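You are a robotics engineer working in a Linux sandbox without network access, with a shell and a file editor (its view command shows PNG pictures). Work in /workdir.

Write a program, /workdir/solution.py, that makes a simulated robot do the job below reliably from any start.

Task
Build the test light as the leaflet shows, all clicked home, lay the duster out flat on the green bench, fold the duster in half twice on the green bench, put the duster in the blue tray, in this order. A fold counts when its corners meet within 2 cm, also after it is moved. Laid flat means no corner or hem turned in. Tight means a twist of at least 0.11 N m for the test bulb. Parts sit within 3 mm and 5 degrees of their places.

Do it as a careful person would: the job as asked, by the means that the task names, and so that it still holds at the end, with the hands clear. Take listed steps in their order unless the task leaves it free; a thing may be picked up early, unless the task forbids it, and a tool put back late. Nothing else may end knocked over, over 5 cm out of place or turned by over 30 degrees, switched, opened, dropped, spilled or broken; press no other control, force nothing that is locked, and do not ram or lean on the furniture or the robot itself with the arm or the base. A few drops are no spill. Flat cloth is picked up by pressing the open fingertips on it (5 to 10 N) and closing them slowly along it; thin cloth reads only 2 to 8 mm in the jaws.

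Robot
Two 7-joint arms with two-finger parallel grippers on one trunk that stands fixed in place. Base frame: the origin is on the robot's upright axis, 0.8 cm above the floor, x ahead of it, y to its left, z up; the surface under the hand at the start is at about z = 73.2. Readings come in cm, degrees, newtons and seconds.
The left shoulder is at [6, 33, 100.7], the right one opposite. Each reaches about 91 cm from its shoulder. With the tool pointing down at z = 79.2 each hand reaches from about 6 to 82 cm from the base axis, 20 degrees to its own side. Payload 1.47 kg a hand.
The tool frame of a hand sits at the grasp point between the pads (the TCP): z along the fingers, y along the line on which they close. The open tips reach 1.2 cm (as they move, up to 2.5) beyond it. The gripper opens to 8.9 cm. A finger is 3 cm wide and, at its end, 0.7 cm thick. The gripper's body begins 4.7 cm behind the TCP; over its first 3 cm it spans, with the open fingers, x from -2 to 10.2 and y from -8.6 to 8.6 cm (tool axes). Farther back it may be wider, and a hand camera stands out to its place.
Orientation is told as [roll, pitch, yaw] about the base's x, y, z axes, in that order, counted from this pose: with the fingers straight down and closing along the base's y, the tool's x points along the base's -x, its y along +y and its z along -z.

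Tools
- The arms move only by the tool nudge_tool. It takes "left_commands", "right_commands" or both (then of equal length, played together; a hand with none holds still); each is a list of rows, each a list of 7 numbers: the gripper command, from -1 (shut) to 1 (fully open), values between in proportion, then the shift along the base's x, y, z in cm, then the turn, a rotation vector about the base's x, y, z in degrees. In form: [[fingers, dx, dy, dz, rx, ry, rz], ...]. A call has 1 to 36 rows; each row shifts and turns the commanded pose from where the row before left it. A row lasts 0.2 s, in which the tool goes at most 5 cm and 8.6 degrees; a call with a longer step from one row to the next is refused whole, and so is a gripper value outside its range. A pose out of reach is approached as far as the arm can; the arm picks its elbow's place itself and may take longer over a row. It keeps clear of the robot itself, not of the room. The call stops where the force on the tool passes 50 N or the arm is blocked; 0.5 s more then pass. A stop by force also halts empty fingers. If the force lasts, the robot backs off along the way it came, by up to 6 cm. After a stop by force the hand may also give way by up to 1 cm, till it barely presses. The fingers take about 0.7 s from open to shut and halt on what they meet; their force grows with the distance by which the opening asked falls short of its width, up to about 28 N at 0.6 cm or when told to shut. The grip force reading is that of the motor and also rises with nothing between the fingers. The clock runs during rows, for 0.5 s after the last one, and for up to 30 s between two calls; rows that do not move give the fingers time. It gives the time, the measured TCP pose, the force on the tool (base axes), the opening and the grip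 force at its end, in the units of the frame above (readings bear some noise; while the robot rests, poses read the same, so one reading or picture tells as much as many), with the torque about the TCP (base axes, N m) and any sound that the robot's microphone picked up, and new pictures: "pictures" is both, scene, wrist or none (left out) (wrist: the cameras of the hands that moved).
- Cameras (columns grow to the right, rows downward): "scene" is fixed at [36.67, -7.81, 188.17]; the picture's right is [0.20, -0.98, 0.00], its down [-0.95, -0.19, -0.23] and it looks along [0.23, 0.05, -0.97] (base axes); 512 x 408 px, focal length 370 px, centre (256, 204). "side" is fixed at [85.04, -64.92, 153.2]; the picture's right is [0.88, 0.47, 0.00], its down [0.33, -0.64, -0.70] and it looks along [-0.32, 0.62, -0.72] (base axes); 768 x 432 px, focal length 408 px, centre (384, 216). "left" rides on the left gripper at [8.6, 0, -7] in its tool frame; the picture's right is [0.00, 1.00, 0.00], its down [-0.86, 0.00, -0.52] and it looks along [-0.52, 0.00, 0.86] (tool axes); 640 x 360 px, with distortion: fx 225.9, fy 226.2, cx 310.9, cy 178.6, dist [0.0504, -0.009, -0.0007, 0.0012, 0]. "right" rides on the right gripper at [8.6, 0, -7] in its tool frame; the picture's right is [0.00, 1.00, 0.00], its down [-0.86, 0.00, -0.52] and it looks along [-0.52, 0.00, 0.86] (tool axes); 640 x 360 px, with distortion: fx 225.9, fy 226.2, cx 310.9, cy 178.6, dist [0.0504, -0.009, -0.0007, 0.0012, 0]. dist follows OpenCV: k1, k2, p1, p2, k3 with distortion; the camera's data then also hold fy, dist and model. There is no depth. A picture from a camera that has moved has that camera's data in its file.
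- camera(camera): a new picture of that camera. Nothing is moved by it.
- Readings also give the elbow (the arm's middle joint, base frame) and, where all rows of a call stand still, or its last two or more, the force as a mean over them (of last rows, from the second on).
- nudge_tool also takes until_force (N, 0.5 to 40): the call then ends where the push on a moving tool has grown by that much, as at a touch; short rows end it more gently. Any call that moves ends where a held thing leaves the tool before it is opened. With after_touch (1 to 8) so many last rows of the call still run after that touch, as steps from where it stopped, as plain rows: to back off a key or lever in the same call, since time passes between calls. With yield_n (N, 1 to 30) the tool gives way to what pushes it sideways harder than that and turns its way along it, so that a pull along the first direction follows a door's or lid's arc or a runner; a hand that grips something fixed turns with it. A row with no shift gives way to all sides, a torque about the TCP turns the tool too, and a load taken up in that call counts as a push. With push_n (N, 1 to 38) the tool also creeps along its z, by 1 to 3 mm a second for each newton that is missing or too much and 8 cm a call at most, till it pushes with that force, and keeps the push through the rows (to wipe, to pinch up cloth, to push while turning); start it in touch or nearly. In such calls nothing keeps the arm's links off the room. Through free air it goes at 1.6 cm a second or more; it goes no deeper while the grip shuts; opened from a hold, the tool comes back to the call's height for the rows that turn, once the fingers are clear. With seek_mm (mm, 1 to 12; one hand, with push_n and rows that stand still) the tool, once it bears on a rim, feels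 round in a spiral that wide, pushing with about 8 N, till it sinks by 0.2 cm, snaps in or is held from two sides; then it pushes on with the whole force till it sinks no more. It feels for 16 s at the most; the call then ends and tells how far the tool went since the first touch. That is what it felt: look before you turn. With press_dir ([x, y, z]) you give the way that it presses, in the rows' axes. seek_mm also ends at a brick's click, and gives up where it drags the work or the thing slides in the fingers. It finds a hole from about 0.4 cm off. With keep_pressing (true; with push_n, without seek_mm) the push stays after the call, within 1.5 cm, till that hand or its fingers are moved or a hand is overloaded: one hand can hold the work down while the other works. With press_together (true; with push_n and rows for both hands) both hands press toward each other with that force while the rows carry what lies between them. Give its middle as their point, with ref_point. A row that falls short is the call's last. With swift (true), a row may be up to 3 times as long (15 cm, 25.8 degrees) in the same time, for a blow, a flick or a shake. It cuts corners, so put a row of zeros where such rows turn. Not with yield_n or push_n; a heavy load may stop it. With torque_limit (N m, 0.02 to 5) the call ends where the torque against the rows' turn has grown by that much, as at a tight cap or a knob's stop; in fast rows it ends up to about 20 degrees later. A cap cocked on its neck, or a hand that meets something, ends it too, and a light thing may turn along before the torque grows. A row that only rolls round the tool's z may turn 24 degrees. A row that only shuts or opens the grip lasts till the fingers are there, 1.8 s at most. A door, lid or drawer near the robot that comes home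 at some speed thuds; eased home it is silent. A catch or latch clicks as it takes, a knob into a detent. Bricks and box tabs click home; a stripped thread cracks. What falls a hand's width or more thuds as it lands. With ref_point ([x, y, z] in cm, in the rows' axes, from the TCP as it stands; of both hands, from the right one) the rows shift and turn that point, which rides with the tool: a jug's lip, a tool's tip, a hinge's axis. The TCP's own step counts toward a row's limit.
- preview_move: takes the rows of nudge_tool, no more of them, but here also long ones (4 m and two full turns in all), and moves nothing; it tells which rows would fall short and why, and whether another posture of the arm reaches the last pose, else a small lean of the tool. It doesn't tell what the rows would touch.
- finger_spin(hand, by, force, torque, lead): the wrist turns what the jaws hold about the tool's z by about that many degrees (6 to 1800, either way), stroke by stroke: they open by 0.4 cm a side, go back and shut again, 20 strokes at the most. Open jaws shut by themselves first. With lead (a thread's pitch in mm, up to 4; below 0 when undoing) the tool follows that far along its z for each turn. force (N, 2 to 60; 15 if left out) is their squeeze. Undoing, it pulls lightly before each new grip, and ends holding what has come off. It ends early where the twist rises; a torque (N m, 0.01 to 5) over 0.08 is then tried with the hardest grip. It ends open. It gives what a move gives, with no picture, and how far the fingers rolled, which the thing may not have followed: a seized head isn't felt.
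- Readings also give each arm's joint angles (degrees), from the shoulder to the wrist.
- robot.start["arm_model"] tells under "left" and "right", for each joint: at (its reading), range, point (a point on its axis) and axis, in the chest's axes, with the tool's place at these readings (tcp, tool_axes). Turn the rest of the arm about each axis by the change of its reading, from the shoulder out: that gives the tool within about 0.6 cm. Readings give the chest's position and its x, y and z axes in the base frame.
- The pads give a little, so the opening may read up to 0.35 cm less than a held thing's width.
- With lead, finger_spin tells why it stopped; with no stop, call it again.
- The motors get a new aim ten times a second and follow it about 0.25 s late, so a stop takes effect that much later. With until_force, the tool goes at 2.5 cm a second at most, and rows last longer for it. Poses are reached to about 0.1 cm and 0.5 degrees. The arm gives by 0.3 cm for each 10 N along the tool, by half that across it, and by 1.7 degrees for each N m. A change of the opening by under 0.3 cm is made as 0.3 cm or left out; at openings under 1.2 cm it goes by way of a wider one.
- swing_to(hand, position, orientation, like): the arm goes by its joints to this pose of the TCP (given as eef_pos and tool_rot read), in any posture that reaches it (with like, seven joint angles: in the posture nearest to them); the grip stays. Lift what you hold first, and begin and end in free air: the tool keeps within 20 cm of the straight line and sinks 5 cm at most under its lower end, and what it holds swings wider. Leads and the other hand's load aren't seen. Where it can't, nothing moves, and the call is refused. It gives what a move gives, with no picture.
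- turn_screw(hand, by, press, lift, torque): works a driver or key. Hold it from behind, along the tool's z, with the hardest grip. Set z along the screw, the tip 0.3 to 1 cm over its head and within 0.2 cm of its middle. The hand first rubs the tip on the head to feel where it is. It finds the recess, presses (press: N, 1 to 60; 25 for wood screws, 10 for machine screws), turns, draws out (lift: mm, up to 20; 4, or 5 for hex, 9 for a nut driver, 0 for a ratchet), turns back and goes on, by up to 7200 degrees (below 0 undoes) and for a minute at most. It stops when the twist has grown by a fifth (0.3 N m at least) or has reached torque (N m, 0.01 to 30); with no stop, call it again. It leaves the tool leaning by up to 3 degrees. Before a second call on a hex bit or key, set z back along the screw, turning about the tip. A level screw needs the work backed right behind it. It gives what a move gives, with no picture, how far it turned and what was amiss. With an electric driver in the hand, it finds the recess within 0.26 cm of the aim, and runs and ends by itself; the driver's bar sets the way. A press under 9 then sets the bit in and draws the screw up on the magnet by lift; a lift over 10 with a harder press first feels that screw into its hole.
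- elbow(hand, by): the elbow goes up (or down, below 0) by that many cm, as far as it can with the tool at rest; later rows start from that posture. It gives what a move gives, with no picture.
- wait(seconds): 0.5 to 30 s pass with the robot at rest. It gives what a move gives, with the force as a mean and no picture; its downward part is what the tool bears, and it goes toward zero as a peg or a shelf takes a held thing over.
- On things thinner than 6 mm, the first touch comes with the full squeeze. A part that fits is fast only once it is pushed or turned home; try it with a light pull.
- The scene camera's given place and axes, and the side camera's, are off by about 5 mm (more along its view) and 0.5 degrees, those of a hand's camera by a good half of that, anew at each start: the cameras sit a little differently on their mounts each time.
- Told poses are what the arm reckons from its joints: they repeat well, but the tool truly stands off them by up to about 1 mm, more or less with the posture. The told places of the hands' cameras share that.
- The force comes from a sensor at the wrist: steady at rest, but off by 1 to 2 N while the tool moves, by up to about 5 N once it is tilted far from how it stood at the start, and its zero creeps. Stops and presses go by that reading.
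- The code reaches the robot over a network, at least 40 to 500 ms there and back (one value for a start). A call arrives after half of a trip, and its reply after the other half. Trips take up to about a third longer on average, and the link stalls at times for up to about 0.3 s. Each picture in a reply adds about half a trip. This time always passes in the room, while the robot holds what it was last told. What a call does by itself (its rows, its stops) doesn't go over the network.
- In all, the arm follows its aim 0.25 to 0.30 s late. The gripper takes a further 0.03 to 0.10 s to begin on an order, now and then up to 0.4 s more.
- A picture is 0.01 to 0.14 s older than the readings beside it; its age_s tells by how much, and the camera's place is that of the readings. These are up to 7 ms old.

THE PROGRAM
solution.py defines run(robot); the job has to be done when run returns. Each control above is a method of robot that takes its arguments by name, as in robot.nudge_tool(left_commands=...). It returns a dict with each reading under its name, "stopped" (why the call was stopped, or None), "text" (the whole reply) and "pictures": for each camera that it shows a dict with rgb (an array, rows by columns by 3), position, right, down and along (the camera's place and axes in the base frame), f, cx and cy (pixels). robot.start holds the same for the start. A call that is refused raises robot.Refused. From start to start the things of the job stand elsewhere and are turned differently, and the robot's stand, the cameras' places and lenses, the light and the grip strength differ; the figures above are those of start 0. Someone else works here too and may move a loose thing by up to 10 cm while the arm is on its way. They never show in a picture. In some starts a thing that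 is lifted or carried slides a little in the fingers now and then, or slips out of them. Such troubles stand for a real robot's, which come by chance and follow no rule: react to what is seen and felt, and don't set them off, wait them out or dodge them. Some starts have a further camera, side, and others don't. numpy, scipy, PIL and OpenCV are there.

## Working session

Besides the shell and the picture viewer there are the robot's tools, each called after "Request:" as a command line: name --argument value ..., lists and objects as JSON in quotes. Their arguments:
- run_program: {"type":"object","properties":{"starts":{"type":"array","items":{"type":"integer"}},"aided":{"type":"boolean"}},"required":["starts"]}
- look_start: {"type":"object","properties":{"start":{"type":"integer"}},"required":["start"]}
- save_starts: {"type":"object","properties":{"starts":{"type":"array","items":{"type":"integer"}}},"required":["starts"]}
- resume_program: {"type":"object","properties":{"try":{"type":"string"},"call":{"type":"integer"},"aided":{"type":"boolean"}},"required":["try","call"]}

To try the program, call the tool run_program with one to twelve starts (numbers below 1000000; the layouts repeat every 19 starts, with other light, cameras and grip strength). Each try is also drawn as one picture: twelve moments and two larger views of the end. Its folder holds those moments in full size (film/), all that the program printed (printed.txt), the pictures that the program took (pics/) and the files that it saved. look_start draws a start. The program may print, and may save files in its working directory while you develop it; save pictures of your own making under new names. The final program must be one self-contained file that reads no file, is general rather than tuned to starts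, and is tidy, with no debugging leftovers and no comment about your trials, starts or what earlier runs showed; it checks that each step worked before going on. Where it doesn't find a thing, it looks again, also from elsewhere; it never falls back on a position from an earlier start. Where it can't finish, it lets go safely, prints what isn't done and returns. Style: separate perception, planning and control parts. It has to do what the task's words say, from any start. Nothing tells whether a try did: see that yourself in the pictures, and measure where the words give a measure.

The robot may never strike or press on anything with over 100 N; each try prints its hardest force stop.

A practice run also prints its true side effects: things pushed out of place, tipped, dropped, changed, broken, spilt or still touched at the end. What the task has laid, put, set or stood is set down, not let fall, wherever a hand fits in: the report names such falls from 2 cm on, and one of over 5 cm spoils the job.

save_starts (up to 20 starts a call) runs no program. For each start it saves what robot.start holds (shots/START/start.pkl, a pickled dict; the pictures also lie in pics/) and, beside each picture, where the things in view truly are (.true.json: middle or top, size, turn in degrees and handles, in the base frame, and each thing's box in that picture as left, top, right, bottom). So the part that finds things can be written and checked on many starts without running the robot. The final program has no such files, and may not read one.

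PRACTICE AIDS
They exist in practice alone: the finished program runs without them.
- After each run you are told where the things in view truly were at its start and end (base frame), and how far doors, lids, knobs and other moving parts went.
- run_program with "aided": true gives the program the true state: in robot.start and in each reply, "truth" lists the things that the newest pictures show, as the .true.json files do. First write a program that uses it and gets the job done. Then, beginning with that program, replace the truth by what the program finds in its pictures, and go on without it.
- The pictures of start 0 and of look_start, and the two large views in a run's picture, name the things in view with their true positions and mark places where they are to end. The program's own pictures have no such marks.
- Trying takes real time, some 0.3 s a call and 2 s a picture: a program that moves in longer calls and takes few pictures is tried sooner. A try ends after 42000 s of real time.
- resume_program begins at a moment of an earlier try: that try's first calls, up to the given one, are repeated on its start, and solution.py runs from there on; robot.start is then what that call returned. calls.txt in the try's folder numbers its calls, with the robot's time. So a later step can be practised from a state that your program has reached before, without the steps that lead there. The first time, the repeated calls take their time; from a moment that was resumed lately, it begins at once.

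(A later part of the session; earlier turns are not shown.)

Request:
resume_program --try "074_start10" --call 101 --aided true

```text
start 10: the program ran to its end; ended at 204 s after 7 calls; force stops 0; side effects: none; picture: runs/129_start10/film.png
truly, at the start (base frame, cm): skirt ring middle [42.9, -14.4, 73.9], turned -165.0 degrees; bulb holder middle [73.3, -5.7, 75.0], turned 55.0 degrees; test bulb middle [46.6, 0.5, 75.0], turned 160.0 degrees; switch module middle [69.5, -13.2, 74.2], turned 115.0 degrees; fuse bridge middle [62.4, 3.1, 73.7], turned 36.0 degrees; pilot neon middle [49.5, -9.0, 73.7], turned 156.0 degrees; probe terminal middle [60.5, -23.7, 73.7], turned 92.0 degrees; duster middle [54.9, 20.9, 74.7], its own corners [[49.1, 29.4, 73.1], [50.1, 19.6, 73.2], [55.7, 14.1, 75.4], [60.2, 25.5, 73.1]], 30% lying open; green bench top [65.2, -29.4, 73.0], turned -98.0 degrees; blue tray top [61.2, 45.5, 73.4], turned -98.0 degrees; solder reel middle [50.1, -39.3, 77.4], turned -98.0 degrees; folded beige shorts middle [46.5, -41.3, 75.4], turned -97.0 degrees; folded beige shorts middle [44.5, -42.5, 73.8], turned -100.0 degrees; leaflet middle [89.4, -8.0, 86.3], turned -93.0 degrees; red tape middle [42.4, -46.7, 77.2], turned -98.0 degrees; dish middle [67.5, -47.9, 74.1], turned -98.0 degrees
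truly, at the end (base frame, cm): skirt ring middle [42.9, -14.4, 73.9], turned -165.0 degrees; bulb holder middle [73.3, -5.7, 75.0], turned 55.0 degrees; test bulb middle [47.5, -0.3, 75.0], turned -90.0 degrees; switch module middle [69.5, -13.2, 74.2], turned 115.0 degrees; fuse bridge middle [63.0, 1.5, 73.7], turned 1.0 degrees; pilot neon middle [49.5, -9.0, 73.7], turned 156.0 degrees; probe terminal middle [60.5, -23.7, 73.7], turned 92.0 degrees; duster middle [54.1, 19.7, 73.1], its own corners [[41.2, 34.5, 73.1], [39.8, 7.0, 73.2], [66.3, 5.2, 73.5], [68.3, 32.3, 73.2]], 97% lying open; green bench top [65.2, -29.4, 73.0], turned -98.0 degrees; blue tray top [61.2, 45.5, 73.4], turned -98.0 degrees; red tape middle [42.4, -46.7, 77.2], turned -98.0 degrees; folded beige shorts middle [46.5, -41.3, 75.4], turned -97.0 degrees; solder reel middle [50.1, -39.3, 77.4], turned -98.0 degrees; folded beige shorts middle [44.5, -42.5, 73.8], turned -100.0 degrees; dish middle [67.5, -47.9, 74.1], turned -98.0 degrees; grey shorts middle [45.4, -83.5, 76.4], its own corners (two of the hem, then the upper outer ends) [[41.1, -81.8, 73.2], [40.1, -94.8, 73.2], [50.4, -96.2, 73.6], [55.1, -81.9, 73.3]], the middle of its top edge [46.4, -91.3, 73.2], 18% lying open
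```

```bash
cd /workdir && ./lg.sh 129 30 200
```

```text
look 10 #3 f0 0.97 v1 1 a0.98 -5.7 28.5 
EXC Failure"the hands cant reach the dusters corners" run 2401 finish 2060 fold_first 2125
```

```bash
cd /workdir && cat dev/fold0.py; cat > dev/why3.py <<'E'
import sys; sys.path.insert(0,'dev'); from fold1 import *
exec(open('dev/force.py').read())
C,S=setup(10); d=pickle.load(open('runs/074_start10/c101.state','rb')); S.low,S.high,S.clutter,S.tray=d['low'],d['high'],d['clutter'],d['tray']
for v in eval(sys.argv[1]):
    force(*v); P=FoldPlanner(S,C.hands); L,R=list(P.scoops(C.left,27,12.4)),list(P.scoops(C.right,27,-12.4))
    print(v,[s.facing for s in L],[s.facing for s in R],[keep_apart(p) for p in itertools.product(L,R)],ds(P.first_fold(27.4)))
E
python dev/why3.py "[((0,24,0,20,-12),(0,24,24,20,10)),((0,24,0,20,-12),(0,17,17,20,10)),((0,24,0,20,-12),(0,24,0,20,10)),((0,-24,0,20,0),(3,0,0,15,0)),((3,0,0,10,0),(0,-17,0,15,-12)),((0,-24,-24,20,10),(0,0,0,10,0))]"
```

```text
import sys; sys.path.insert(0,'dev'); from fake import *
def rect(c,a,b,yaw):
    P=grid(c-25,c+25,.125); return Outline(P,np.all(np.abs((P-c)@turn(UP*yaw)[:2,:2])<[a/2,b/2],-1),np.ones(P.shape[:2],bool))
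def setup(k):
    R=Fake(k); C=Workcell(Link(R)); F=true_frame(shot_truth(k))
    for h in C.hands: h.frame=F; h.is_calibrated=True; h.view=lambda:None
    S=C.scene=Scene.__new__(Scene); S.low=np.array([-22.5,-60.]); S.high=np.array([47,68.]); S.poses={p:TIGHT_BULB if p is BULB else p.seat for p in KIT}; S.tray=pose_of([-3,55,0])
    S.clutter=skin([slab(4.4,4.4,0,4)+[12.3,5.3,0],np.r_[box((24,-20,0),(34,26,7)),box((31,-20,7),(34,26,27))]],.9)
    return C,S
SQ4=np.array([[(-1,1),(-1,-1)],[(1,1),(1,-1)]])
if __name__=='__main__':
  for k in map(int,sys.argv[1:]):
    C,S=setup(k); sp=S.space(); out=[]; m=np.array([-6,27.])
    for plan,size,angs in ((plan_second_fold,27.2,(90,-90)),(plan_stow,13.6,(90,180))):
        t=time.time(); p=scooping_place(S,C.hands,plan,size); o=['y%.0f %.0fs'%(p[1],time.time()-t)]
        for dy,yaw in ((0,0),(.7,3),(-.7,-3)):
            c=plan(S,C.hands,p+(0,dy)+np.outer((-size/2,size/2),heading(yaw))); o.append('---' if not c else '%s%+d%s/%d:%.1f'%(c.hand.side[0],np.sign(azimuth_and_lean(c.poses[0])[0]),'' if dy else c.hem.round().astype(int),180.5-tilt_of(c.poses[-2]),c.cost))
        for a in (angs,np.negative(angs)):
            try: o.append('%d'%plan_turn(sp,C.left,m,[(p[0]+4,27),p+(3,0),p],a)[1])
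            except Mishap: o.append('NOTURN')
        m=p+(6.8,0); out.append(' '.join(o))
    print('%2d'%k,' | '.join(out),flush=True)
((0, 24, 0, 20, -12), (0, 24, 24, 20, 10)) [-1] [1, -1] [True, True] ---
((0, 24, 0, 20, -12), (0, 17, 17, 20, 10)) [-1] [1] [True] ---
((0, 24, 0, 20, -12), (0, 24, 0, 20, 10)) [-1] [1, -1] [True, True] ---
((0, -24, 0, 20, 0), (3, 0, 0, 15, 0)) [1] [1] [True] ---
((3, 0, 0, 10, 0), (0, -17, 0, 15, -12)) [1, -1] [1] [True, False] l+0,0/10,0>30 r+-17,0/15,-12>30 -13,27 w0 c15
((0, -24, -24, 20, 10), (0, 0, 0, 10, 0)) [1] [1, -1] [True, True] ---
```

```bash
cd /workdir && cat > dev/why4.py <<'E'
import sys; sys.path.insert(0,'dev'); from fold1 import *
np.set_printoptions(precision=1,suppress=True,linewidth=200)
def rep(P,hand,poses,op=FULL_OPENING):
    sp=P.spaces[hand]; j,r=hand.arm.solve(hand.frame@poses)
    print('   j6',j[:,5].round(),'j7',j[:,6].round(),keeps_off_stops(hand, poses[:, :3, 3], bearing(poses[:, :3, 0])),'\n   clr',sp.clearance(poses,op),'str',sp.strain(hand,poses))
if __name__=='__main__':
  C,S=setup(10); d=pickle.load(open('runs/074_start10/c101.state','rb')); S.low,S.high,S.clutter,S.tray=d['low'],d['high'],d['clutter'],d['tray']; P=FoldPlanner(S,C.hands)
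  for s in (Scoop(C.left,12.4,-1,24,0,20,-12),Scoop(C.left,12.4,1,-24,0,20,0)): rep(P,s.hand,s.taking((P.edge,27,0),BACK,[(7,4),(12,10)]))
E
python dev/why4.py; sed -n '/^def attitude/,/^def pose_of/p' src/00_head.py src/10_models.py | head -40
```

```text
   j6 [33. 23. 23. 23. 40. 40. 40. 40. 47. 60.] j7 [-45.  10.   8.  -4. -95. -95. -95. -95. -95. -94.] True 
   clr [3. 0. 0. 3. 3. 3. 3. 3. 3. 3.] str [0.  0.  0.  0.1 0.  0.  0.  0.  0.  0. ]
   j6 [38. 28. 28. 30. 24. 23. 23. 24. 30. 43.] j7 [39. -8. -6.  3. 83. 83. 83. 83. 83. 84.] True 
   clr [3. 0. 0. 3. 3. 3. 3. 3. 3. 3.] str [0.  0.  0.  0.  0.  0.1 0.1 0.1 0.  0. ]
def attitude(azimuth, lean=(0, 0)):
    """Tool rotation: the camera side faces `azimuth`, the fingers lean by the level vector `lean`."""
    return turn([lean[1], -lean[0], 0]) @ turn(UP * (azimuth + 180)) @ TOOL_DOWN


def azimuth_and_lean(rotation):
    axis = rotation[:3, 2]
    lean = unit(axis[:2]) * np.degrees(np.arctan2(length(axis[:2]), -axis[2]))
    return bearing(turn([-lean[1], lean[0], 0]) @ rotation[:3, 0]), lean


def grid(low, high, step):
    """Points of a level raster, indexed [x, y]."""
    return np.stack(np.meshgrid(*(np.arange(a, b + step / 2, step) for a, b in zip(low, high)), indexing="ij"), -1)


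# ======================================================================================
# Shapes of the gripper, the kit, the duster and the tray
# ======================================================================================

TIME_LIMIT = 2700  # Seconds on the robot's clock.
FULL_OPENING = 8.88
PAD_HALF_WIDTH = 1.55
ARM_STIFFNESS = 4.5e4  # N cm per radian, about the shoulder.
BOARD_SIZE = np.array([9.0, 18.0, 2.2])
RIM_TOP = 2.8
USUAL_BENCH_HEIGHT = 74
BULB_PITCH = 0.36
TIGHT_TWIST = 0.11  # N m.
DUSTER_SIDE = 27.4
TUG_OPENING, TURN_OPENING = 1.5, 7.5
OVERHANG = 1.7  # How far a hem juts over the bench's front edge to be scooped up.
CORNER_INSET = 1.3  # How far from its side the duster is held at a corner.
GRIP_DEPTH = 2.2  # How much of the duster a scoop takes between the fingers.
HEM_RUN = 3.0  # How far the hands have gone when the lower hem of the hanging duster comes to rest.
PRESS_HEIGHT = 0.4  # From here the fingertips feel their way down onto the cloth.
TRAY_SIDE, TRAY_HEIGHT, TRAY_FLOOR = 20.0, 2.8, 0.4
CLUTTER_EDGE_HEIGHT, CLUTTER_HEIGHT = 3.6, 7
LEAFLET_HEIGHT, LEAFLET_SLOPE = 28, 2.5
BACK_ROW = 44  # From this far behind the bench's front edge, things may rise as the leaflet does.
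```

```bash
cd /workdir && cat > dev/v.py <<'E'
LIMIT[0]=600; RESUME={10:'074_start10/c101'}; STOP=1
def vary(k):
    n=int(os.getcwd().split('/')[-1][:3])
    force(*{130:((0,0,0,20,-12),(0,0,0,10,0)),131:((3,0,0,10,0),(0,-17,0,15,-12))}[n])
E
./build.sh dev/trace.py dev/x1.py dev/force.py dev/v.py;python dev/why3.py "[((0,0,0,20,-12),(0,0,0,10,0))]"
```

```text
((0, 0, 0, 20, -12), (0, 0, 0, 10, 0)) [1, -1] [1, -1] [True, True, True, True] l+0,0/20,-12>30 r+0,0/10,0>30 -13,27 w0 c10
```

Request:
resume_program --try "074_start10" --call 101 --aided true

```text
start 10: the program ran to its end; ended at 232 s after 20 calls; force stops 0; side effects: wl duster is still touched; picture: runs/130_start10/film.png
truly, at the start (base frame, cm): skirt ring middle [42.9, -14.4, 73.9], turned -165.0 degrees; bulb holder middle [73.3, -5.7, 75.0], turned 55.0 degrees; test bulb middle [46.6, 0.5, 75.0], turned 160.0 degrees; switch module middle [69.5, -13.2, 74.2], turned 115.0 degrees; fuse bridge middle [62.4, 3.1, 73.7], turned 36.0 degrees; pilot neon middle [49.5, -9.0, 73.7], turned 156.0 degrees; probe terminal middle [60.5, -23.7, 73.7], turned 92.0 degrees; duster middle [54.9, 20.9, 74.7], its own corners [[49.1, 29.4, 73.1], [50.1, 19.6, 73.2], [55.7, 14.1, 75.4], [60.2, 25.5, 73.1]], 30% lying open; green bench top [65.2, -29.4, 73.0], turned -98.0 degrees; blue tray top [61.2, 45.5, 73.4], turned -98.0 degrees; solder reel middle [50.1, -39.3, 77.4], turned -98.0 degrees; folded beige shorts middle [46.5, -41.3, 75.4], turned -97.0 degrees; folded beige shorts middle [44.5, -42.5, 73.8], turned -100.0 degrees; leaflet middle [89.4, -8.0, 86.3], turned -93.0 degrees; red tape middle [42.4, -46.7, 77.2], turned -98.0 degrees; dish middle [67.5,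 -47.9, 74.1], turned -98.0 degrees
truly, at the end (base frame, cm): skirt ring middle [42.9, -14.4, 73.9], turned -165.0 degrees; bulb holder middle [73.3, -5.7, 75.0], turned 55.0 degrees; test bulb middle [47.5, -0.3, 75.0], turned -90.0 degrees; switch module middle [69.5, -13.2, 74.2], turned 115.0 degrees; fuse bridge middle [63.0, 1.5, 73.7], turned 1.0 degrees; pilot neon middle [49.5, -9.0, 73.7], turned 156.0 degrees; probe terminal middle [60.5, -23.7, 73.7], turned 92.0 degrees; duster middle [49.5, 21.8, 73.2], its own corners [[41.7, 36.4, 75.9], [33.8, 10.9, 72.5], [60.2, 6.0, 73.5], [64.8, 32.8, 73.2]], 95% lying open; green bench top [65.2, -29.4, 73.0], turned -98.0 degrees; blue tray top [61.2, 45.5, 73.4], turned -98.0 degrees; blue tray middle [61.2, 45.5, 74.4], turned -98.0 degrees
The duster: its hem wasn't caught; looking again.
```

Request:
resume_program --try "074_start10" --call 101 --aided true

```text
start 10: the program ran to its end; ended at 204 s after 7 calls; force stops 0; side effects: none; picture: runs/131_start10/film.png
truly, at the start (base frame, cm): skirt ring middle [42.9, -14.4, 73.9], turned -165.0 degrees; bulb holder middle [73.3, -5.7, 75.0], turned 55.0 degrees; test bulb middle [46.6, 0.5, 75.0], turned 160.0 degrees; switch module middle [69.5, -13.2, 74.2], turned 115.0 degrees; fuse bridge middle [62.4, 3.1, 73.7], turned 36.0 degrees; pilot neon middle [49.5, -9.0, 73.7], turned 156.0 degrees; probe terminal middle [60.5, -23.7, 73.7], turned 92.0 degrees; duster middle [54.9, 20.9, 74.7], its own corners [[49.1, 29.4, 73.1], [50.1, 19.6, 73.2], [55.7, 14.1, 75.4], [60.2, 25.5, 73.1]], 30% lying open; green bench top [65.2, -29.4, 73.0], turned -98.0 degrees; blue tray top [61.2, 45.5, 73.4], turned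 -98.0 degrees; solder reel middle [50.1, -39.3, 77.4], turned -98.0 degrees; folded beige shorts middle [46.5, -41.3, 75.4], turned -97.0 degrees; folded beige shorts middle [44.5, -42.5, 73.8], turned -100.0 degrees; leaflet middle [89.4, -8.0, 86.3], turned -93.0 degrees; red tape middle [42.4, -46.7, 77.2], turned -98.0 degrees; dish middle [67.5, -47.9, 74.1], turned -98.0 degrees
truly, at the end (base frame, cm): skirt ring middle [42.9, -14.4, 73.9], turned -165.0 degrees; bulb holder middle [73.3, -5.7, 75.0], turned 55.0 degrees; test bulb middle [47.5, -0.3, 75.0], turned -90.0 degrees; switch module middle [69.5, -13.2, 74.2], turned 115.0 degrees; fuse bridge middle [63.0, 1.5, 73.7], turned 1.0 degrees; pilot neon middle [49.5, -9.0, 73.7], turned 156.0 degrees; probe terminal middle [60.5, -23.7, 73.7], turned 92.0 degrees; duster middle [54.1, 19.7, 73.1], its own corners [[41.2, 34.5, 73.1], [39.8, 7.0, 73.2], [66.3, 5.2, 73.5], [68.3, 32.3, 73.2]], 97% lying open; green bench top [65.2, -29.4, 73.0], turned -98.0 degrees; blue tray top [61.2, 45.5, 73.4], turned -98.0 degrees; red tape middle [42.4, -46.7, 77.2], turned -98.0 degrees; folded beige shorts middle [46.5, -41.3, 75.4], turned -97.0 degrees; solder reel middle [50.1, -39.3, 77.4], turned -98.0 degrees; folded beige shorts middle [44.5, -42.5, 73.8], turned -100.0 degrees; dish middle [67.5, -47.9, 74.1], turned -98.0 degrees; grey shorts middle [45.4, -83.5, 76.4], its own corners (two of the hem, then the upper outer ends) [[41.1, -81.8, 73.2], [40.1, -94.8, 73.2], [50.4, -96.2, 73.6], [55.1, -81.9, 73.3]], the middle of its top edge [46.4, -91.3, 73.2], 18% lying open
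```

```bash
cd /workdir && ./lg.sh 130 30 200; ./lg.sh 131 30 200
```

```text
look 10 #3 f0 0.97 v1 1 a0.98 -5.7 28.5 
 at edge #11 -23.9 43.7 -0.7 -24.4 16.6 0.1  0.2 -0.8 3.9
 scoop #15 l 0.16 0.0 y42 z 2.9
PRINT #16 The duster: its hem wasnt caught; looking again.
look 10 #3 f0 0.97 v1 1 a0.98 -5.7 28.5 
EXC Failure"the hands cant reach the dusters corners" run 2401 finish 2060 fold_first 2125
```

```bash
cd /workdir && cat > /tmp/e.py <<'E'
import sys; sys.path.insert(0,'dev'); from ed import *
sub('55','(-0.8, 0, OVERHANG - 0.3,','(-0.8, -0.8 - dip * self.lean / 70, OVERHANG - 0.3,')
E
python /tmp/e.py; cat > dev/v.py <<'E'
LIMIT[0]=600; RESUME={10:'074_start10/c101'}; STOP=1
def vary(k):
    n=int(os.getcwd().split('/')[-1][:3])
    force(*{132:((3,0,0,10,0),(0,0,0,10,0)),133:((0,-17,0,15,-12),(0,17,0,15,-12))}[n])
E
./build.sh dev/trace.py dev/x1.py dev/force.py dev/v.py;python dev/why3.py "[((3,0,0,10,0),(0,0,0,10,0)),((0,-17,0,15,-12),(0,17,0,15,-12))]"
```

```text
((3, 0, 0, 10, 0), (0, 0, 0, 10, 0)) [1, -1] [1, -1] [True, True, False, True] l+0,0/10,0>30 r+0,0/10,0>30 -13,27 w0 c12
((0, -17, 0, 15, -12), (0, 17, 0, 15, -12)) [1] [1, -1] [True, True] l+-17,0/15,-12>30 r+17,0/15,-12>30 -13,27 w0 c17
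```

Request:
resume_program --try "074_start10" --call 101 --aided true

```text
start 10: the program ran to its end; ended at 231 s after 20 calls; force stops 0; side effects: wl duster is still touched; picture: runs/132_start10/film.png
truly, at the start (base frame, cm): skirt ring middle [42.9, -14.4, 73.9], turned -165.0 degrees; bulb holder middle [73.3, -5.7, 75.0], turned 55.0 degrees; test bulb middle [46.6, 0.5, 75.0], turned 160.0 degrees; switch module middle [69.5, -13.2, 74.2], turned 115.0 degrees; fuse bridge middle [62.4, 3.1, 73.7], turned 36.0 degrees; pilot neon middle [49.5, -9.0, 73.7], turned 156.0 degrees; probe terminal middle [60.5, -23.7, 73.7], turned 92.0 degrees; duster middle [54.9, 20.9, 74.7], its own corners [[49.1, 29.4, 73.1], [50.1, 19.6, 73.2], [55.7, 14.1, 75.4], [60.2, 25.5, 73.1]], 30% lying open; green bench top [65.2, -29.4, 73.0], turned -98.0 degrees; blue tray top [61.2, 45.5, 73.4], turned -98.0 degrees; solder reel middle [50.1, -39.3, 77.4], turned -98.0 degrees; folded beige shorts middle [46.5, -41.3, 75.4], turned -97.0 degrees; folded beige shorts middle [44.5, -42.5, 73.8], turned -100.0 degrees; leaflet middle [89.4, -8.0, 86.3], turned -93.0 degrees; red tape middle [42.4, -46.7, 77.2], turned -98.0 degrees; dish middle [67.5, -47.9, 74.1], turned -98.0 degrees
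truly, at the end (base frame, cm): skirt ring middle [42.9, -14.4, 73.9], turned -165.0 degrees; bulb holder middle [73.3, -5.7, 75.0], turned 55.0 degrees; test bulb middle [47.5, -0.3, 75.0], turned -90.0 degrees; switch module middle [69.5, -13.2, 74.2], turned 115.0 degrees; fuse bridge middle [63.0, 1.5, 73.7], turned 1.0 degrees; pilot neon middle [49.5, -9.0, 73.7], turned 156.0 degrees; probe terminal middle [60.5, -23.7, 73.7], turned 92.0 degrees; duster middle [49.5, 21.6, 73.2], its own corners [[41.1, 36.5, 76.4], [33.9, 11.1, 72.1], [60.0, 5.9, 73.5], [64.9, 32.6, 73.2]], 93% lying open; green bench top [65.2, -29.4, 73.0], turned -98.0 degrees; blue tray top [61.2, 45.5, 73.4], turned -98.0 degrees; blue tray middle [61.2, 45.5, 74.4], turned -98.0 degrees
The duster: its hem wasn't caught; looking again.
```

Request:
resume_program --try "074_start10" --call 101 --aided true

```text
start 10: the program ran to its end; ended at 260 s after 32 calls; force stops 0; side effects: none; picture: runs/133_start10/film.png
truly, at the start (base frame, cm): skirt ring middle [42.9, -14.4, 73.9], turned -165.0 degrees; bulb holder middle [73.3, -5.7, 75.0], turned 55.0 degrees; test bulb middle [46.6, 0.5, 75.0], turned 160.0 degrees; switch module middle [69.5, -13.2, 74.2], turned 115.0 degrees; fuse bridge middle [62.4, 3.1, 73.7], turned 36.0 degrees; pilot neon middle [49.5, -9.0, 73.7], turned 156.0 degrees; probe terminal middle [60.5, -23.7, 73.7], turned 92.0 degrees; duster middle [54.9, 20.9, 74.7], its own corners [[49.1, 29.4, 73.1], [50.1, 19.6, 73.2], [55.7, 14.1, 75.4], [60.2, 25.5, 73.1]], 30% lying open; green bench top [65.2, -29.4, 73.0], turned -98.0 degrees; blue tray top [61.2, 45.5, 73.4], turned -98.0 degrees; solder reel middle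 [50.1, -39.3, 77.4], turned -98.0 degrees; folded beige shorts middle [46.5, -41.3, 75.4], turned -97.0 degrees; folded beige shorts middle [44.5, -42.5, 73.8], turned -100.0 degrees; leaflet middle [89.4, -8.0, 86.3], turned -93.0 degrees; red tape middle [42.4, -46.7, 77.2], turned -98.0 degrees; dish middle [67.5, -47.9, 74.1], turned -98.0 degrees
truly, at the end (base frame, cm): skirt ring middle [42.9, -14.4, 73.9], turned -165.0 degrees; bulb holder middle [73.3, -5.7, 75.0], turned 55.0 degrees; test bulb middle [47.6, -0.5, 74.9], turned -87.0 degrees; switch module middle [69.5, -13.2, 74.2], turned 115.0 degrees; fuse bridge middle [63.0, 1.5, 73.7], turned 1.0 degrees; pilot neon middle [49.5, -9.0, 73.7], turned 156.0 degrees; probe terminal middle [60.5, -23.7, 73.7], turned 92.0 degrees; duster middle [52.1, 15.8, 73.3], its own corners [[47.7, 29.9, 73.2], [44.5, 3.8, 74.0], [44.1, 2.9, 73.1], [47.3, 30.1, 73.1]], 52% lying open; green bench top [65.2, -29.4, 73.0], turned -98.0 degrees; blue tray top [61.2, 45.5, 73.4], turned -98.0 degrees; red tape middle [42.4, -46.7, 77.2], turned -98.0 degrees; folded beige shorts middle [46.5, -41.3, 75.4], turned -97.0 degrees; solder reel middle [50.1, -39.3, 77.4], turned -98.0 degrees; folded beige shorts middle [44.5, -42.5, 73.8], turned -100.0 degrees; dish middle [67.5, -47.9, 74.1], turned -98.0 degrees; grey shorts middle [45.4, -83.5, 76.4], its own corners (two of the hem, then the upper outer ends) [[41.1, -81.8, 73.2], [40.1, -94.8, 73.2], [50.4, -96.2, 73.6], [55.1, -81.9, 73.3]], the middle of its top edge [46.4, -91.3, 73.2], 18% lying open
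```

```bash
cd /workdir && ./lg.sh 132 30 200; ./lg.sh 133 30 200
```

```text
look 10 #3 f0 0.97 v1 1 a0.98 -5.7 28.5 
 at edge #11 -23.8 43.7 -0.5 -24.4 16.5 0.1  0.5 -0.7 3.5
 scoop #15 l 0.16 0.0 y39 z 3.4
PRINT #16 The duster: its hem wasnt caught; looking again.
look 10 #3 f0 0.97 v1 1 a0.98 -5.7 28.5 
 at edge #11 -23.8 43.7 -0.5 -24.1 16.4 -0.   0.1 -0.8 3.8
 scoop #15 l 0.16 0.2 y42 z 3.4 2.1
 plan l+-170/15-12>30 r+170/15-12>30 w0 c17
 hem #22 -13. 27. -1.0 -2.6 1.2 -1.9 true -1.3 10.9 0.1 1.0 -16.1 0.1 0.7 0.1 1.6 -0.3 0.1 0.6
look 10 #28 f1 1.33 v6 1 a1.00 -6.9 24.2 13.4 13.1 27.5 27.8 -6.3 -6.2 -6.4 -6.7 13.3 -12.9 -13.9 13.5 0.2 1.0 0.1 0.1
```

```bash
cd /workdir && grep -n "def space" -A12 src/28_bench.py; cat > /tmp/e.py <<'E'
import sys; sys.path.insert(0,'dev'); from ed import *
sub('45','''    def __init__(self, points, wall):
        self.points, self.wall = points.astype(np.float32), wall
''','''    def __init__(self, points, wall, least_bend=-180):
        self.points, self.wall, self.least_bend = points.astype(np.float32), wall, least_bend
''')
sub('45','(spare[:, 3] > 6) & (room > 11)','(spare[:, 3] > 5) & (joints[:, 5] > self.least_bend) & (room > 11)')
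block('55','class FoldPlanner:','    def room(','''class FoldPlanner:
    """Plans the carries that begin at the bench's front edge, where the arms' stands are in the way.

    The wrists stay bent, since an arm throws its elbow out to get through a straight wrist.
    """

    LEANS = np.array([30, 24, 18, 12, 6])

    def __init__(self, scene, hands):
        self.scene, self.hands, self.edge, self.spaces = scene, hands, scene.low[0] - OVERHANG, {}
        for hand in hands:
            arms = [apply(inverse(hand.frame), (STAND if other is hand else OTHER_ARM) + other.arm.shoulder) for other in hands]
            self.spaces[hand] = Space(scene.space(more=arms).points, scene.high[1], least_bend=4)

''')
sub('55','''OVERHANG - 0.3, OVERHANG - 0.3, 2.65, 2.9, 3.4, 3.5), (1.6, dip, dip, 1.3, 1.3, 1.3, 1.3, 1.4)''','''0.6 - dip * self.lean / 70, OVERHANG - 0.3, OVERHANG - 0.3, 2.65, 2.9, 3.4, 3.5), (1.6, dip, dip, -0.7, 1.3, 1.3, 1.3, 1.3, 1.4)''')
sub('55','[self.lean] * 3 +','[self.lean] * 4 +')
sub('55','dipping=4)','dipping=5)')
sub('55','(8.8, 8.8, 8.8, 8.8, 2.6,','(8.8, 8.8, 8.8, 8.8, 8.8, 2.6,')
sub('55','[3::4]','[4::4]')
E
python /tmp/e.py; sed -i "s|runs/12\[03\]_start|runs/12[036]_start|" dev/fold1.py; ./f1.sh
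```

```text
87:    def space(self, without=(), board=True, more=()):
88-        things = [apply(pose, part.skin) for part, pose in self.poses.items() if part not in without]
89-        things += [] if self.tray is None else [apply(self.tray, TRAY_SKIN)]
90-        return Space(np.concatenate([self.clutter, *more] + things + [BOARD_SKIN] * board), self.high[1] - 0.5)
91-
92-
 0 l+-10,0/20,10>18 r+0,0/20,10>30 -5,27 w0 c7 5s | y28 l-10,0/20,10>24 3,28 w180 c2 6s | y26 l-10,0/20,10>30 -3,50 w90 c3 3s
 1 l+0,0/20,10>30 r+24,24/15,0>30 -13,27 w0 c15 2s | y34 l+0,0/20,10>30 3,34 w180 c1 3s | y34 l+0,0/20,10>30 -8,54 w0 c2 1s
 2 l+-10,0/20,0>30 r+10,10/20,10>24 -6,29 w-180 c10 6s | y20 l-0,0/20,10>30 3,20 w180 c2 6s | y14 l-0,0/20,10>30 3,54 w180 c3 4s
 3 l+-10,0/20,10>18 r+0,0/20,10>30 -19,27 w0 c5 4s | y28 l-10,0/20,10>24 -9,28 w180 c10 4s | y28 l-10,0/20,10>30 -8,55 w0 c3 2s
 4 l-10,0/20,0>30 r+10,0/20,10>30 -6,27 w-180 c6 1s | y26 l-0,0/20,10>30 3,26 w180 c0 6s | y26 l-0,0/20,10>30 -3,49 w90 c2 3s
 5 l+-24,0/15,-12>30 r+0,0/20,10>30 -5,27 w-180 c13 1s | y20 r+0,0/20,10>24 3,20 w180 c1 6s | y14 l-0,0/20,10>30 3,55 w180 c3 3s
 6 l+-17,0/20,0>30 r+0,0/20,10>24 -6,27 w-180 c8 2s | y24 l-0,0/20,10>30 3,24 w180 c0 6s | y24 l-0,0/20,10>30 -3,50 w90 c2 3s
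 7 --- 1s | y24 r+0,0/20,10>24 -1,24 w180 c2 3s | y34 l-17,0/20,-12>30 -2,49 w90 c8 1s
 8 l+-10,0/20,0>30 r+0,0/20,10>12 -6,27 w-180 c12 6s | y20 l-0,0/20,10>30 3,20 w180 c1 6s | y20 l-0,0/20,10>18 -8,55 w-0 c4 5s
 9 l+-10,0/20,10>30 r+0,0/20,10>30 -19,27 w0 c2 1s | y28 l-10,0/20,10>24 -1,28 w180 c3 6s | y28 l+-10,0/20,10>30 -8,55 w0 c2 3s
10 l+-10,0/20,10>18 r+0,0/20,10>30 -5,27 w0 c7 5s | y26 l-10,0/20,10>24 3,26 w180 c2 6s | y26 l-10,0/20,10>18 -9,55 w0 c4 4s
11 l+-10,0/20,10>30 r+0,0/20,10>30 -5,29 w-180 c6 2s | y24 l-0,0/20,10>24 3,24 w180 c1 5s | y22 l-0,0/20,10>30 -2,50 w90 c2 2s
12 --- 1s | y20 l-0,0/20,10>30 3,20 w180 c0 4s | y20 l-0,0/20,10>12 -8,54 w-0 c8 2s
13 l+-10,0/20,10>12 r+0,0/20,10>30 -13,27 w0 c12 6s | y20 l-0,0/20,10>30 3,20 w180 c1 6s | y20 l-0,0/20,10>30 -2,49 w90 c2 3s
14 l-0,0/20,10>30 r+0,0/20,10>30 -6,27 w-180 c2 1s | y30 l-0,0/20,10>24 3,30 w180 c1 6s | y26 l-0,0/20,10>30 -3,49 w90 c2 2s
15 l+-10,0/20,10>18 r+0,0/20,10>30 -9,27 w0 c7 4s | y28 l-10,0/20,10>30 -1,28 w180 c3 6s | y26 l-10,0/20,10>24 -9,55 w0 c2 4s
16 l+-17,0/20,-12>12 r+0,0/20,10>30 -9,27 w0 c18 5s | y20 l-17,0/20,-12>30 3,20 w180 c7 5s | y4 l-0,0/20,10>30 3,54 w180 c3 3s
17 l+-10,0/20,10>18 r+0,0/20,10>30 -5,27 w0 c8 4s | y26 l-0,0/20,10>24 3,26 w180 c1 5s | y26 l-0,0/20,10>24 3,54 w180 c3 2s
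18 l+-10,0/20,10>30 r+0,0/20,10>24 -6,27 w-180 c4 2s | y28 l-10,0/20,10>24 -1,28 w180 c3 6s | y20 l-0,0/20,10>18 -9,55 w0 c3 4s
```

```bash
cd /workdir && cat > dev/why2.py <<'E'
import sys; sys.path.insert(0,'dev'); from fold1 import *
np.set_printoptions(precision=1,suppress=True,linewidth=200)
for k in (7,12):
    C,S=real(k); P=FoldPlanner(S,C.hands); h=C.left; sp=P.spaces[h]; print(k,sp.wall)
    for inset,f,roll,lr,lean,last in itertools.product((1.3,3.3),(-1,),(10,17,21),(0,),(20,15),(-12,)):
        s=Scoop(h,13.7-inset,f,roll,lr,lean,last); T=s.taking((P.edge,23.5,0),BACK,[(7,4),(12,10)]); j,r=h.arm.solve(h.frame@T)
        print(inset,f,roll,lean,last,'j4 %.0f j6 %.0f j7 %.0f'%(j[:,3].max(),j[:,5].min(),abs(j[:,6]).max()),'elb',sp.elbow_room(h,j)[[0,1,4,5,8,10]],'clr',sp.clearance(T,8.88).min().round(1))
E
python dev/why2.py
```

```text
7 69.5
1.3 -1 10 20 -12 j4 177 j6 23 j7 67 elb [12.7 14.6 10.2 13.9 13.3 14.4] clr 1.7
1.3 -1 10 15 -12 j4 175 j6 21 j7 67 elb [12.7 14.6 11.2 13.9 13.3 14.4] clr 2.5
1.3 -1 17 20 -12 j4 171 j6 32 j7 67 elb [14.4 16.  12.  13.9 13.3 14.4] clr 0.9
1.3 -1 17 15 -12 j4 170 j6 30 j7 67 elb [14.4 15.6 12.8 13.9 13.3 14.4] clr 2.8
1.3 -1 21 20 -12 j4 170 j6 35 j7 67 elb [15.5 17.2 13.4 13.9 13.3 14.4] clr 0.4
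1.3 -1 21 15 -12 j4 170 j6 35 j7 67 elb [15.5 16.6 14.  13.9 13.3 14.4] clr 3.0
3.3 -1 10 20 -12 j4 173 j6 24 j7 64 elb [13.7 15.6 11.4 14.4 13.9 14.5] clr 1.7
3.3 -1 10 15 -12 j4 172 j6 22 j7 64 elb [13.7 15.5 12.3 14.4 13.9 14.5] clr 3.0
3.3 -1 17 20 -12 j4 168 j6 33 j7 64 elb [15.4 17.1 13.4 14.4 13.9 14.5] clr 0.9
3.3 -1 17 15 -12 j4 168 j6 31 j7 64 elb [15.4 16.7 14.  14.4 13.9 14.5] clr 3.0
3.3 -1 21 20 -12 j4 168 j6 35 j7 64 elb [16.7 18.4 14.8 14.4 13.9 14.5] clr 0.4
3.3 -1 21 15 -12 j4 168 j6 35 j7 64 elb [16.7 17.8 15.3 14.4 13.9 14.5] clr 3.0
12 68.0
1.3 -1 10 20 -12 j4 175 j6 22 j7 68 elb [12.2 13.8  9.9 13.3 12.8 13.7] clr 1.7
1.3 -1 10 15 -12 j4 173 j6 21 j7 68 elb [12.2 13.9 10.8 13.3 12.8 13.7] clr 3.0
1.3 -1 17 20 -12 j4 169 j6 31 j7 68 elb [13.6 15.  11.3 13.3 12.8 13.7] clr 0.9
1.3 -1 17 15 -12 j4 169 j6 30 j7 68 elb [13.6 14.7 12.1 13.3 12.8 13.7] clr 3.0
1.3 -1 21 20 -12 j4 168 j6 36 j7 68 elb [14.7 16.1 12.6 13.3 12.8 13.7] clr 0.4
1.3 -1 21 15 -12 j4 168 j6 35 j7 68 elb [14.7 15.6 13.2 13.3 12.8 13.7] clr 3.0
3.3 -1 10 20 -12 j4 171 j6 24 j7 65 elb [13.  14.7 10.9 13.8 13.3 13.8] clr 1.7
3.3 -1 10 15 -12 j4 170 j6 22 j7 65 elb [13.  14.6 11.7 13.8 13.3 13.8] clr 3.0
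3.3 -1 17 20 -12 j4 166 j6 32 j7 65 elb [14.6 16.  12.6 13.8 13.3 13.8] clr 0.9
3.3 -1 17 15 -12 j4 166 j6 31 j7 65 elb [14.6 15.7 13.2 13.8 13.3 13.8] clr 3.0
3.3 -1 21 20 -12 j4 165 j6 35 j7 65 elb [15.7 17.2 13.8 13.8 13.3 13.8] clr 0.4
3.3 -1 21 15 -12 j4 165 j6 35 j7 65 elb [15.7 16.7 14.4 13.8 13.3 13.8] clr 3.0
```

```bash
cd /workdir && cat > dev/why5.py <<'E'
import sys; sys.path.insert(0,'dev'); from fold1 import *
import collections
np.set_printoptions(precision=1,suppress=True,linewidth=200)
for k in map(int,sys.argv[1:]):
    C,S=real(k); P=FoldPlanner(S,C.hands); N=collections.Counter(); b=P.best; c=P.carry
    def best(hand,options,costs,opening,lowest=np.inf):
        x=b(hand,options,costs,opening,lowest); N[hand.side,len(options),bool(np.isfinite(x[1]))]+=1
        if not np.isfinite(x[1]) and N[hand.side,len(options),False]%7==1:
            sp=P.spaces[hand]; o=options[len(options)//2]; j,r=hand.arm.solve(hand.frame@o); print('  ',hand.side,o[-1,:3,3],'j4 %.0f %.0f j6 %.0f j7 %.0f elb %.1f'%(j[:,3].min(),j[:,3].max(),j[:,5].min(),abs(j[:,6]).max(),sp.elbow_room(hand,j).min()),sp.clearance(o,opening).min().round(1))
        return x
    def carry(s,y,a,o,ap,l): print('pair',y,[(x.facing,x.roll,x.last_roll,x.lean,x.last_lean) for x in s],len(l)); return c(s,y,a,o,ap,l)
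    P.best=best; P.carry=carry; print(k,ds(P.first_fold(27.4)),dict(N))
E
python dev/why5.py 7 12; sed -i "s|%s%.0f/%d/%d/%d|%s%d,%d/%d/%d|; s|abs(s.shift),s.roll,|s.roll,s.last_roll,|" dev/why1.py;  python dev/why1.py 7 | cut -c1-200
```

```text
7 --- {}
12 --- {}
7 limits [23.5 29.8] sh [-36.5  51.1  27.1] [-49.1 -13.7  27.1] edge -24.19999999999993 wall [49.5 69.5]
 y23.5 L ['-17,0/15/-12', '-24,0/15/-12', '-10,0/15/-12'] R ['+0,0/20/10', '+-10,0/20/10', '+-17,0/20/10', '+-24,0/15/10'] pairs 0
 y26.6 L ['-24,0/15/-12', '-17,0/15/-12'] R ['+0,0/20/10', '+-10,0/20/10', '+-17,0/20/10', '+-24,0/15/10'] pairs 0
 y29.8 L [] R ['+0,0/20/10', '+-10,0/20/10', '+-17,0/20/10', '+-24,0/15/10'] pairs 0
```

```bash
cd /workdir && cat > /tmp/e.py <<'E'
import sys; sys.path.insert(0,'dev'); from ed import *
sub('45','''    def __init__(self, points, wall, least_bend=-180):
        self.points, self.wall, self.least_bend = points.astype(np.float32), wall, least_bend
''','''    def __init__(self, points, wall):
        self.points, self.wall, self.straight_wrist_cost = points.astype(np.float32), wall, 0
''')
sub('45','(spare[:, 3] > 5) & (joints[:, 5] > self.least_bend) & (room > 11)','(spare[:, 3] > 5) & (room > 11)')
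sub('45','''+ 8 * (room < 12.5) * (13.5 - room)
''','''+ 8 * (room < 12.5) * (13.5 - room)
        cost += self.straight_wrist_cost * (joints[:, 5] < 4)
''')
sub('55','''            self.spaces[hand] = Space(scene.space(more=arms).points, scene.high[1], least_bend=4)
''','''            self.spaces[hand] = scene.space(more=arms)
            self.spaces[hand].straight_wrist_cost = 30 if scene.high[1] - hand.shoulder[1] < 45 else 4
''')
sub('55','The wrists stay bent, since an arm throws its elbow out to get through a straight wrist.','An arm throws its elbow out to get through a straight wrist, which is to be avoided beside the wall.')
sub('55','''        for y in np.linspace(*limits, 3):
            aside = width / 2 - CORNER_INSET
            pairs = itertools.product(self.scoops(self.hands[0], y, aside), self.scoops(self.hands[1], y, -aside))
''','''        for y in np.linspace(*limits, 3):
            pairs = itertools.product(self.scoops(self.hands[0], y, width / 2 - inset), self.scoops(self.hands[1], y, inset - width / 2))
''')
sub('55','def first_fold(self, width):','def first_fold(self, width, inset=CORNER_INSET):')
E
python /tmp/e.py; ./build.sh; python dev/why1.py 7 12 | cut -c1-260;  python dev/fold1.py 7 12
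```

```text
7 limits [23.5 29.8] sh [-36.5  51.1  27.1] [-49.1 -13.7  27.1] edge -24.19999999999993 wall [49.5 69.5]
 y23.5 L ['-24,0/15/-12', '-17,0/15/-12'] R ['+0,0/20/10', '+-10,0/20/10', '+-17,0/20/10', '+-24,0/15/10'] pairs 0
 y26.6 L ['-24,0/15/-12'] R ['+0,0/20/10', '+-10,0/20/10', '+-17,0/20/10', '+10,0/20/10', '+17,0/20/10', '+-24,0/15/10'] pairs 2
 y29.8 L [] R ['+0,0/20/10', '+-10,0/20/10', '+-17,0/20/10', '+10,0/20/10', '+17,0/20/10', '+-24,0/15/10'] pairs 0
12 limits [23.5 29.9] sh [-38.2  51.1  27. ] [-50.8 -13.6  27. ] edge -24.19999999999995 wall [49.5 68. ]
 y23.5 L ['-24,0/15/-12', '-17,0/15/-12'] R ['+0,0/20/10', '+-10,0/20/10', '+-17,0/20/10', '+-24,0/15/10'] pairs 0
 y26.7 L ['-24,0/15/-12'] R ['+0,0/20/10', '+-10,0/20/10', '+-17,0/20/10', '+10,0/20/10', '-10,0/15/10', '+17,0/20/10', '-17,0/20/10', '+-24,0/15/10'] pairs 4
 y29.9 L [] R ['+0,0/20/10', '+-10,0/20/10', '+-17,0/20/10', '+10,0/15/10', '+17,0/20/10', '-17,0/20/10', '+-24,0/15/10', '-10,0/15/10', '-24,0/15/10'] pairs 0
 7 l-24,0/15,-12>30 r+10,0/20,10>24 -3,29 w-180 c22 2s | y24 r+0,0/20,10>24 -1,24 w180 c2 3s | y32 l-10,0/15,-12>30 -2,49 w90 c15 1s
12 l-24,0/15,-12>30 r+10,0/20,10>24 -3,27 w-180 c32 2s | y20 l-0,0/20,10>30 3,20 w180 c0 5s | y20 l-0,0/20,10>12 -8,54 w-0 c18 2s
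```

```bash
cd /workdir && sed -i "s|runs/12\[036\]_start|runs/12[03]_start|" dev/fold1.py; python - <<'E'
import sys; sys.path.insert(0,'dev'); from ed import *
block('55','    def taking(','    def landing(','''    def taking(self, hem, along, onward=()):
        """The poses that take the hem and go on through the runs and heights."""
        dip = min(FULL_OPENING * heading(self.lean)[1] - PAD_HALF_WIDTH * abs(heading(self.roll)[1]) - 0.35, 2)
        touch, edge = dip * heading(self.lean)[1], OVERHANG - 0.3
        runs = -0.8, touch - 0.9, touch + 0.5, edge, edge, 2.65, 2.9, 3.4, 3.5
        heights = 1.6, -dip, -dip, -0.7, 1.3, 1.3, 1.3, 1.3, 1.4
        stations = zip(runs, heights, [max(self.last_lean, 0), *[self.lean] * 3, 14, *[self.last_lean] * 4], self.OPENINGS)
        return self.poses(hem, along, [*stations, *((*station, min(self.last_lean, 0), 0) for station in onward)], dipping=5)

''')
E
./f1.sh
```

```text
 0 l-0,0/20,10>18 r+0,0/20,10>30 -5,27 w0 c37 5s | y28 l-10,0/20,10>24 3,28 w180 c2 5s | y26 l-10,0/20,10>18 -8,55 w-0 c4 5s
 1 l+0,0/20,10>30 r+17,17/15,10>30 -13,27 w0 c10 5s | y34 l+0,0/20,10>30 3,34 w180 c1 3s | y34 l+0,0/20,10>30 -8,54 w-0 c2 3s
 2 l+-10,0/20,0>30 r+10,10/20,10>24 -6,29 w-180 c9 5s | y20 l-0,0/20,10>30 3,20 w180 c2 5s | y14 l-0,0/20,10>18 -8,54 w-0 c4 5s
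 3 l+-10,0/20,10>18 r+0,0/20,10>30 -19,27 w0 c5 4s | y28 l-10,0/20,10>24 -9,28 w180 c10 4s | y28 l-10,0/20,10>30 -8,55 w0 c3 2s
 4 l+-10,0/20,0>30 r+0,0/20,10>30 -6,27 w-180 c5 1s | y26 l-0,0/20,10>30 3,26 w180 c0 6s | y26 l-0,0/20,10>30 -3,49 w90 c3 4s
 5 l+-17,0/20,-12>30 r+0,0/20,10>30 -5,27 w-180 c9 1s | y20 r+0,0/20,10>24 3,20 w180 c1 6s | y14 l-0,0/20,10>18 -8,55 w-0 c5 4s
 6 l+-10,0/20,0>30 r+0,0/20,10>24 -6,27 w-180 c7 2s | y24 l-0,0/20,10>30 3,24 w180 c0 5s | y24 l-0,0/20,10>30 -3,50 w90 c2 3s
 7 l-17,0/20,-12>30 r+17,0/20,10>24 -3,27 w-180 c17 4s | y20 l-0,0/20,10>30 3,20 w180 c0 4s | y14 l-0,0/20,10>30 -2,49 w90 c2 3s
 8 l+-10,0/20,0>30 r+0,0/20,10>12 -6,27 w-180 c12 6s | y20 l-0,0/20,10>30 3,20 w180 c1 5s | y20 l-0,0/20,10>18 -8,55 w-0 c4 5s
 9 l+-10,0/20,10>30 r+0,0/20,10>30 -19,27 w0 c2 1s | y28 l-10,0/20,10>24 -1,28 w180 c3 5s | y28 l+-10,0/20,10>30 -8,55 w0 c2 3s
10 l+-10,0/20,10>18 r+0,0/20,10>30 -5,27 w0 c7 4s | y26 l-10,0/20,10>24 3,26 w180 c2 5s | y26 l-10,0/20,10>18 -9,55 w0 c4 4s
11 l+0,0/20,10>30 r+0,0/20,10>30 -6,27 w-180 c33 1s | y24 l-0,0/20,10>24 3,24 w180 c1 5s | y22 l-0,0/20,10>18 -9,55 w0 c3 4s
12 l-17,0/20,-12>30 r+17,0/20,10>24 -3,27 w-180 c32 4s | y20 l-0,0/20,10>30 3,20 w180 c0 4s | y14 l-0,0/20,10>12 -8,54 w-0 c8 3s
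13 l+-10,0/20,10>12 r+0,0/20,10>30 -13,27 w0 c12 6s | y20 l-0,0/20,10>30 3,20 w180 c1 5s | y20 l-0,0/20,10>30 -2,49 w90 c2 3s
14 l-0,0/20,10>30 r+0,0/20,10>30 -6,27 w-180 c2 1s | y30 l-0,0/20,10>24 3,30 w180 c1 5s | y26 l-0,0/20,10>12 -9,55 w0 c6 4s
15 l+-10,0/20,10>18 r+0,0/20,10>30 -9,27 w0 c7 4s | y28 l-10,0/20,10>30 -1,28 w180 c3 5s | y26 l-10,0/20,10>24 -9,55 w0 c2 3s
16 l+-17,0/20,-12>12 r+0,0/20,10>30 -9,27 w0 c18 5s | y20 l-17,0/20,-12>30 3,20 w180 c7 5s | y4 l-0,0/20,10>30 3,54 w180 c3 3s
17 l-0,0/20,10>18 r+0,0/20,10>30 -5,27 w0 c36 5s | y26 l-0,0/20,10>24 3,26 w180 c1 5s | y26 l-0,0/20,10>18 -9,55 w0 c3 4s
18 l+0,0/20,10>30 r+0,0/20,10>24 -6,27 w-180 c34 2s | y28 l-10,0/20,10>24 -1,28 w180 c3 6s | y20 l-0,0/20,10>18 -9,55 w0 c3 4s
```

```bash
cd /workdir && python - <<'E'
import sys; sys.path.insert(0,'dev'); from ed import *
sub('55','''    @property
    def cost(self):
        return (self.roll''','''    def __post_init__(self):
        self.cost = (self.roll''')
sub('55','''                found[kind] = offers[index]
                yield offers[index]
''','''                found.add(kind)
                offers[index].cost = costs[index]
                yield offers[index]
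''')
sub('55','for offer in offers]), {}','for offer in offers]), set()')
sub('80','way = [place] if np.abs(angles).min() < 10 else','is_close = np.abs(angles).min() < 10 and abs(duster.middle[1] - place[1]) < 4\n            way = [place] if is_close else')
sub('80','''            raise Mishap("its hem wasn't caught")
''','''            raise Mishap("its hem wasn't caught")
        for hand in team.hands:
            hand.raise_elbow()
''')
sub('60','''    def rest(self):''','''    def raise_elbow(self):
        """Brings the arm back to its usual posture if it has drifted from it."""
        if abs(self.read("joint angles")[2]) > 15:
            self.link.call("elbow", hand=self.side, by=10)

    def rest(self):''')
E
./f1.sh | cut -c1-62; echo "LIMIT[0]=800; STOP=9; RESUME={11:'126_start11/c146',17:'126_start17/c108',12:'126_start12/c223',7:'126_start7/c100'}" > dev/v.py && ./build.sh dev/trace.py dev/x1.py dev/j.py dev/v.py
```

```text
 0 l+-10,0/20,10>18 r+0,0/20,10>30 -5,27 w0 c8 5s | y28 l-10,0
 1 l+0,0/20,10>30 r+17,17/15,10>30 -13,27 w0 c11 5s | y34 l+0,
 2 l+-10,0/20,0>30 r+10,10/20,10>24 -6,29 w-180 c10 6s | y20 l
 3 l+-10,0/20,10>18 r+0,0/20,10>30 -19,27 w0 c5 3s | y28 l-10,
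 4 l+-10,0/20,0>30 r+0,0/20,10>30 -6,27 w-180 c6 2s | y24 l-0,
 5 l+-17,0/20,-12>30 r+0,0/20,10>30 -5,27 w-180 c11 1s | y20 r
 6 l+-10,0/20,0>30 r+0,0/20,10>24 -6,27 w-180 c9 2s | y20 l-0,
 7 l-17,0/20,-12>30 r+17,0/20,10>24 -3,27 w-180 c23 4s | y20 l
 8 l+-10,0/20,0>30 r+0,0/20,10>12 -6,27 w-180 c13 6s | y20 l-0
 9 l+-10,0/20,10>30 r+0,0/20,10>30 -19,27 w0 c2 1s | y28 l-10,
10 l+-10,0/20,10>18 r+0,0/20,10>30 -5,27 w0 c8 4s | y26 l-10,0
11 l+-10,0/20,10>30 r+0,0/20,10>30 -6,27 w-180 c4 1s | y22 l-0
12 l-24,0/15,-12>30 r+10,0/20,10>24 -3,27 w-180 c45 5s | y20 l
13 l+-10,0/20,10>12 r+0,0/20,10>30 -13,27 w0 c13 7s | y20 l-0,
14 l-0,0/20,10>30 r+0,0/20,10>30 -6,27 w-180 c2 1s | y30 l-0,0
15 l+-10,0/20,10>18 r+0,0/20,10>30 -9,27 w0 c7 4s | y26 l-10,0
16 l+-17,0/20,-12>12 r+0,0/20,10>30 -9,27 w0 c19 5s | y20 l-17
17 l+-10,0/20,10>18 r+0,0/20,10>30 -5,27 w0 c8 5s | y26 l-0,0/
18 l+-10,0/20,10>30 r+0,0/20,10>24 -6,27 w-180 c5 2s | y28 l-1
```

Request:
resume_program --try "126_start17" --call 108 --aided true

```text
start 17: the program ran to its end; ended at 387 s after 93 calls; force stops 0; side effects: none; picture: runs/134_start17/film.png
truly, at the start (base frame, cm): skirt ring middle [47.5, -20.7, 75.0], turned -105.0 degrees; bulb holder middle [44.0, -10.1, 76.1], turned 86.0 degrees; test bulb middle [66.4, -5.6, 78.0], turned -78.0 degrees; switch module middle [49.1, -14.3, 75.2], turned -2.0 degrees; fuse bridge middle [70.8, 1.2, 74.8], turned 74.0 degrees; pilot neon middle [49.3, -0.8, 74.8], turned -160.0 degrees; probe terminal middle [47.4, -4.8, 74.8], turned -27.0 degrees; duster middle [58.9, 19.4, 75.6], its own corners [[50.6, 23.6, 74.1], [56.0, 15.1, 74.2], [63.3, 19.4, 76.8], [64.8, 29.7, 74.2]], 29% lying open; green bench top [72.4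, -30.2, 74.1], turned -90.0 degrees; blue tray top [57.7, 43.3, 74.5], turned -90.0 degrees; solder reel middle [58.9, -42.2, 78.4], turned -90.0 degrees; folded beige shorts middle [55.6, -44.7, 76.5], turned -89.0 degrees; folded beige shorts middle [53.8, -46.2, 74.8], turned -92.0 degrees; red tape middle [52.4, -50.7, 78.2], turned -90.0 degrees; blue tray middle [57.7, 43.3, 75.5], turned -90.0 degrees
truly, at the end (base frame, cm): skirt ring middle [47.5, -20.7, 75.0], turned -105.0 degrees; bulb holder middle [44.0, -10.1, 76.1], turned 86.0 degrees; test bulb middle [66.4, -5.6, 78.0], turned -78.0 degrees; switch module middle [49.1, -14.3, 75.2], turned -2.0 degrees; fuse bridge middle [71.5, -0.1, 74.8], turned 55.0 degrees; pilot neon middle [50.0, -2.7, 74.8], turned -71.0 degrees; probe terminal middle [47.3, -5.0, 74.7], turned -117.0 degrees; duster middle [58.7, 43.5, 74.8], its own corners [[52.5, 36.8, 74.7], [52.2, 36.8, 74.6], [52.6, 36.7, 74.5], [52.3, 37.8, 74.8]], 25% lying open; green bench top [72.4, -30.2, 74.1], turned -90.0 degrees; blue tray top [57.7, 43.3, 74.5], turned -90.0 degrees; blue tray middle [57.7, 43.3, 75.5], turned -90.0 degrees; red tape middle [52.4, -50.7, 78.2], turned -90.0 degrees; folded beige shorts middle [55.6, -44.7, 76.5], turned -89.0 degrees; folded beige shorts middle [53.8, -46.2, 74.8], turned -92.0 degrees; solder reel middle [58.9, -42.2, 78.4], turned -90.0 degrees
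```

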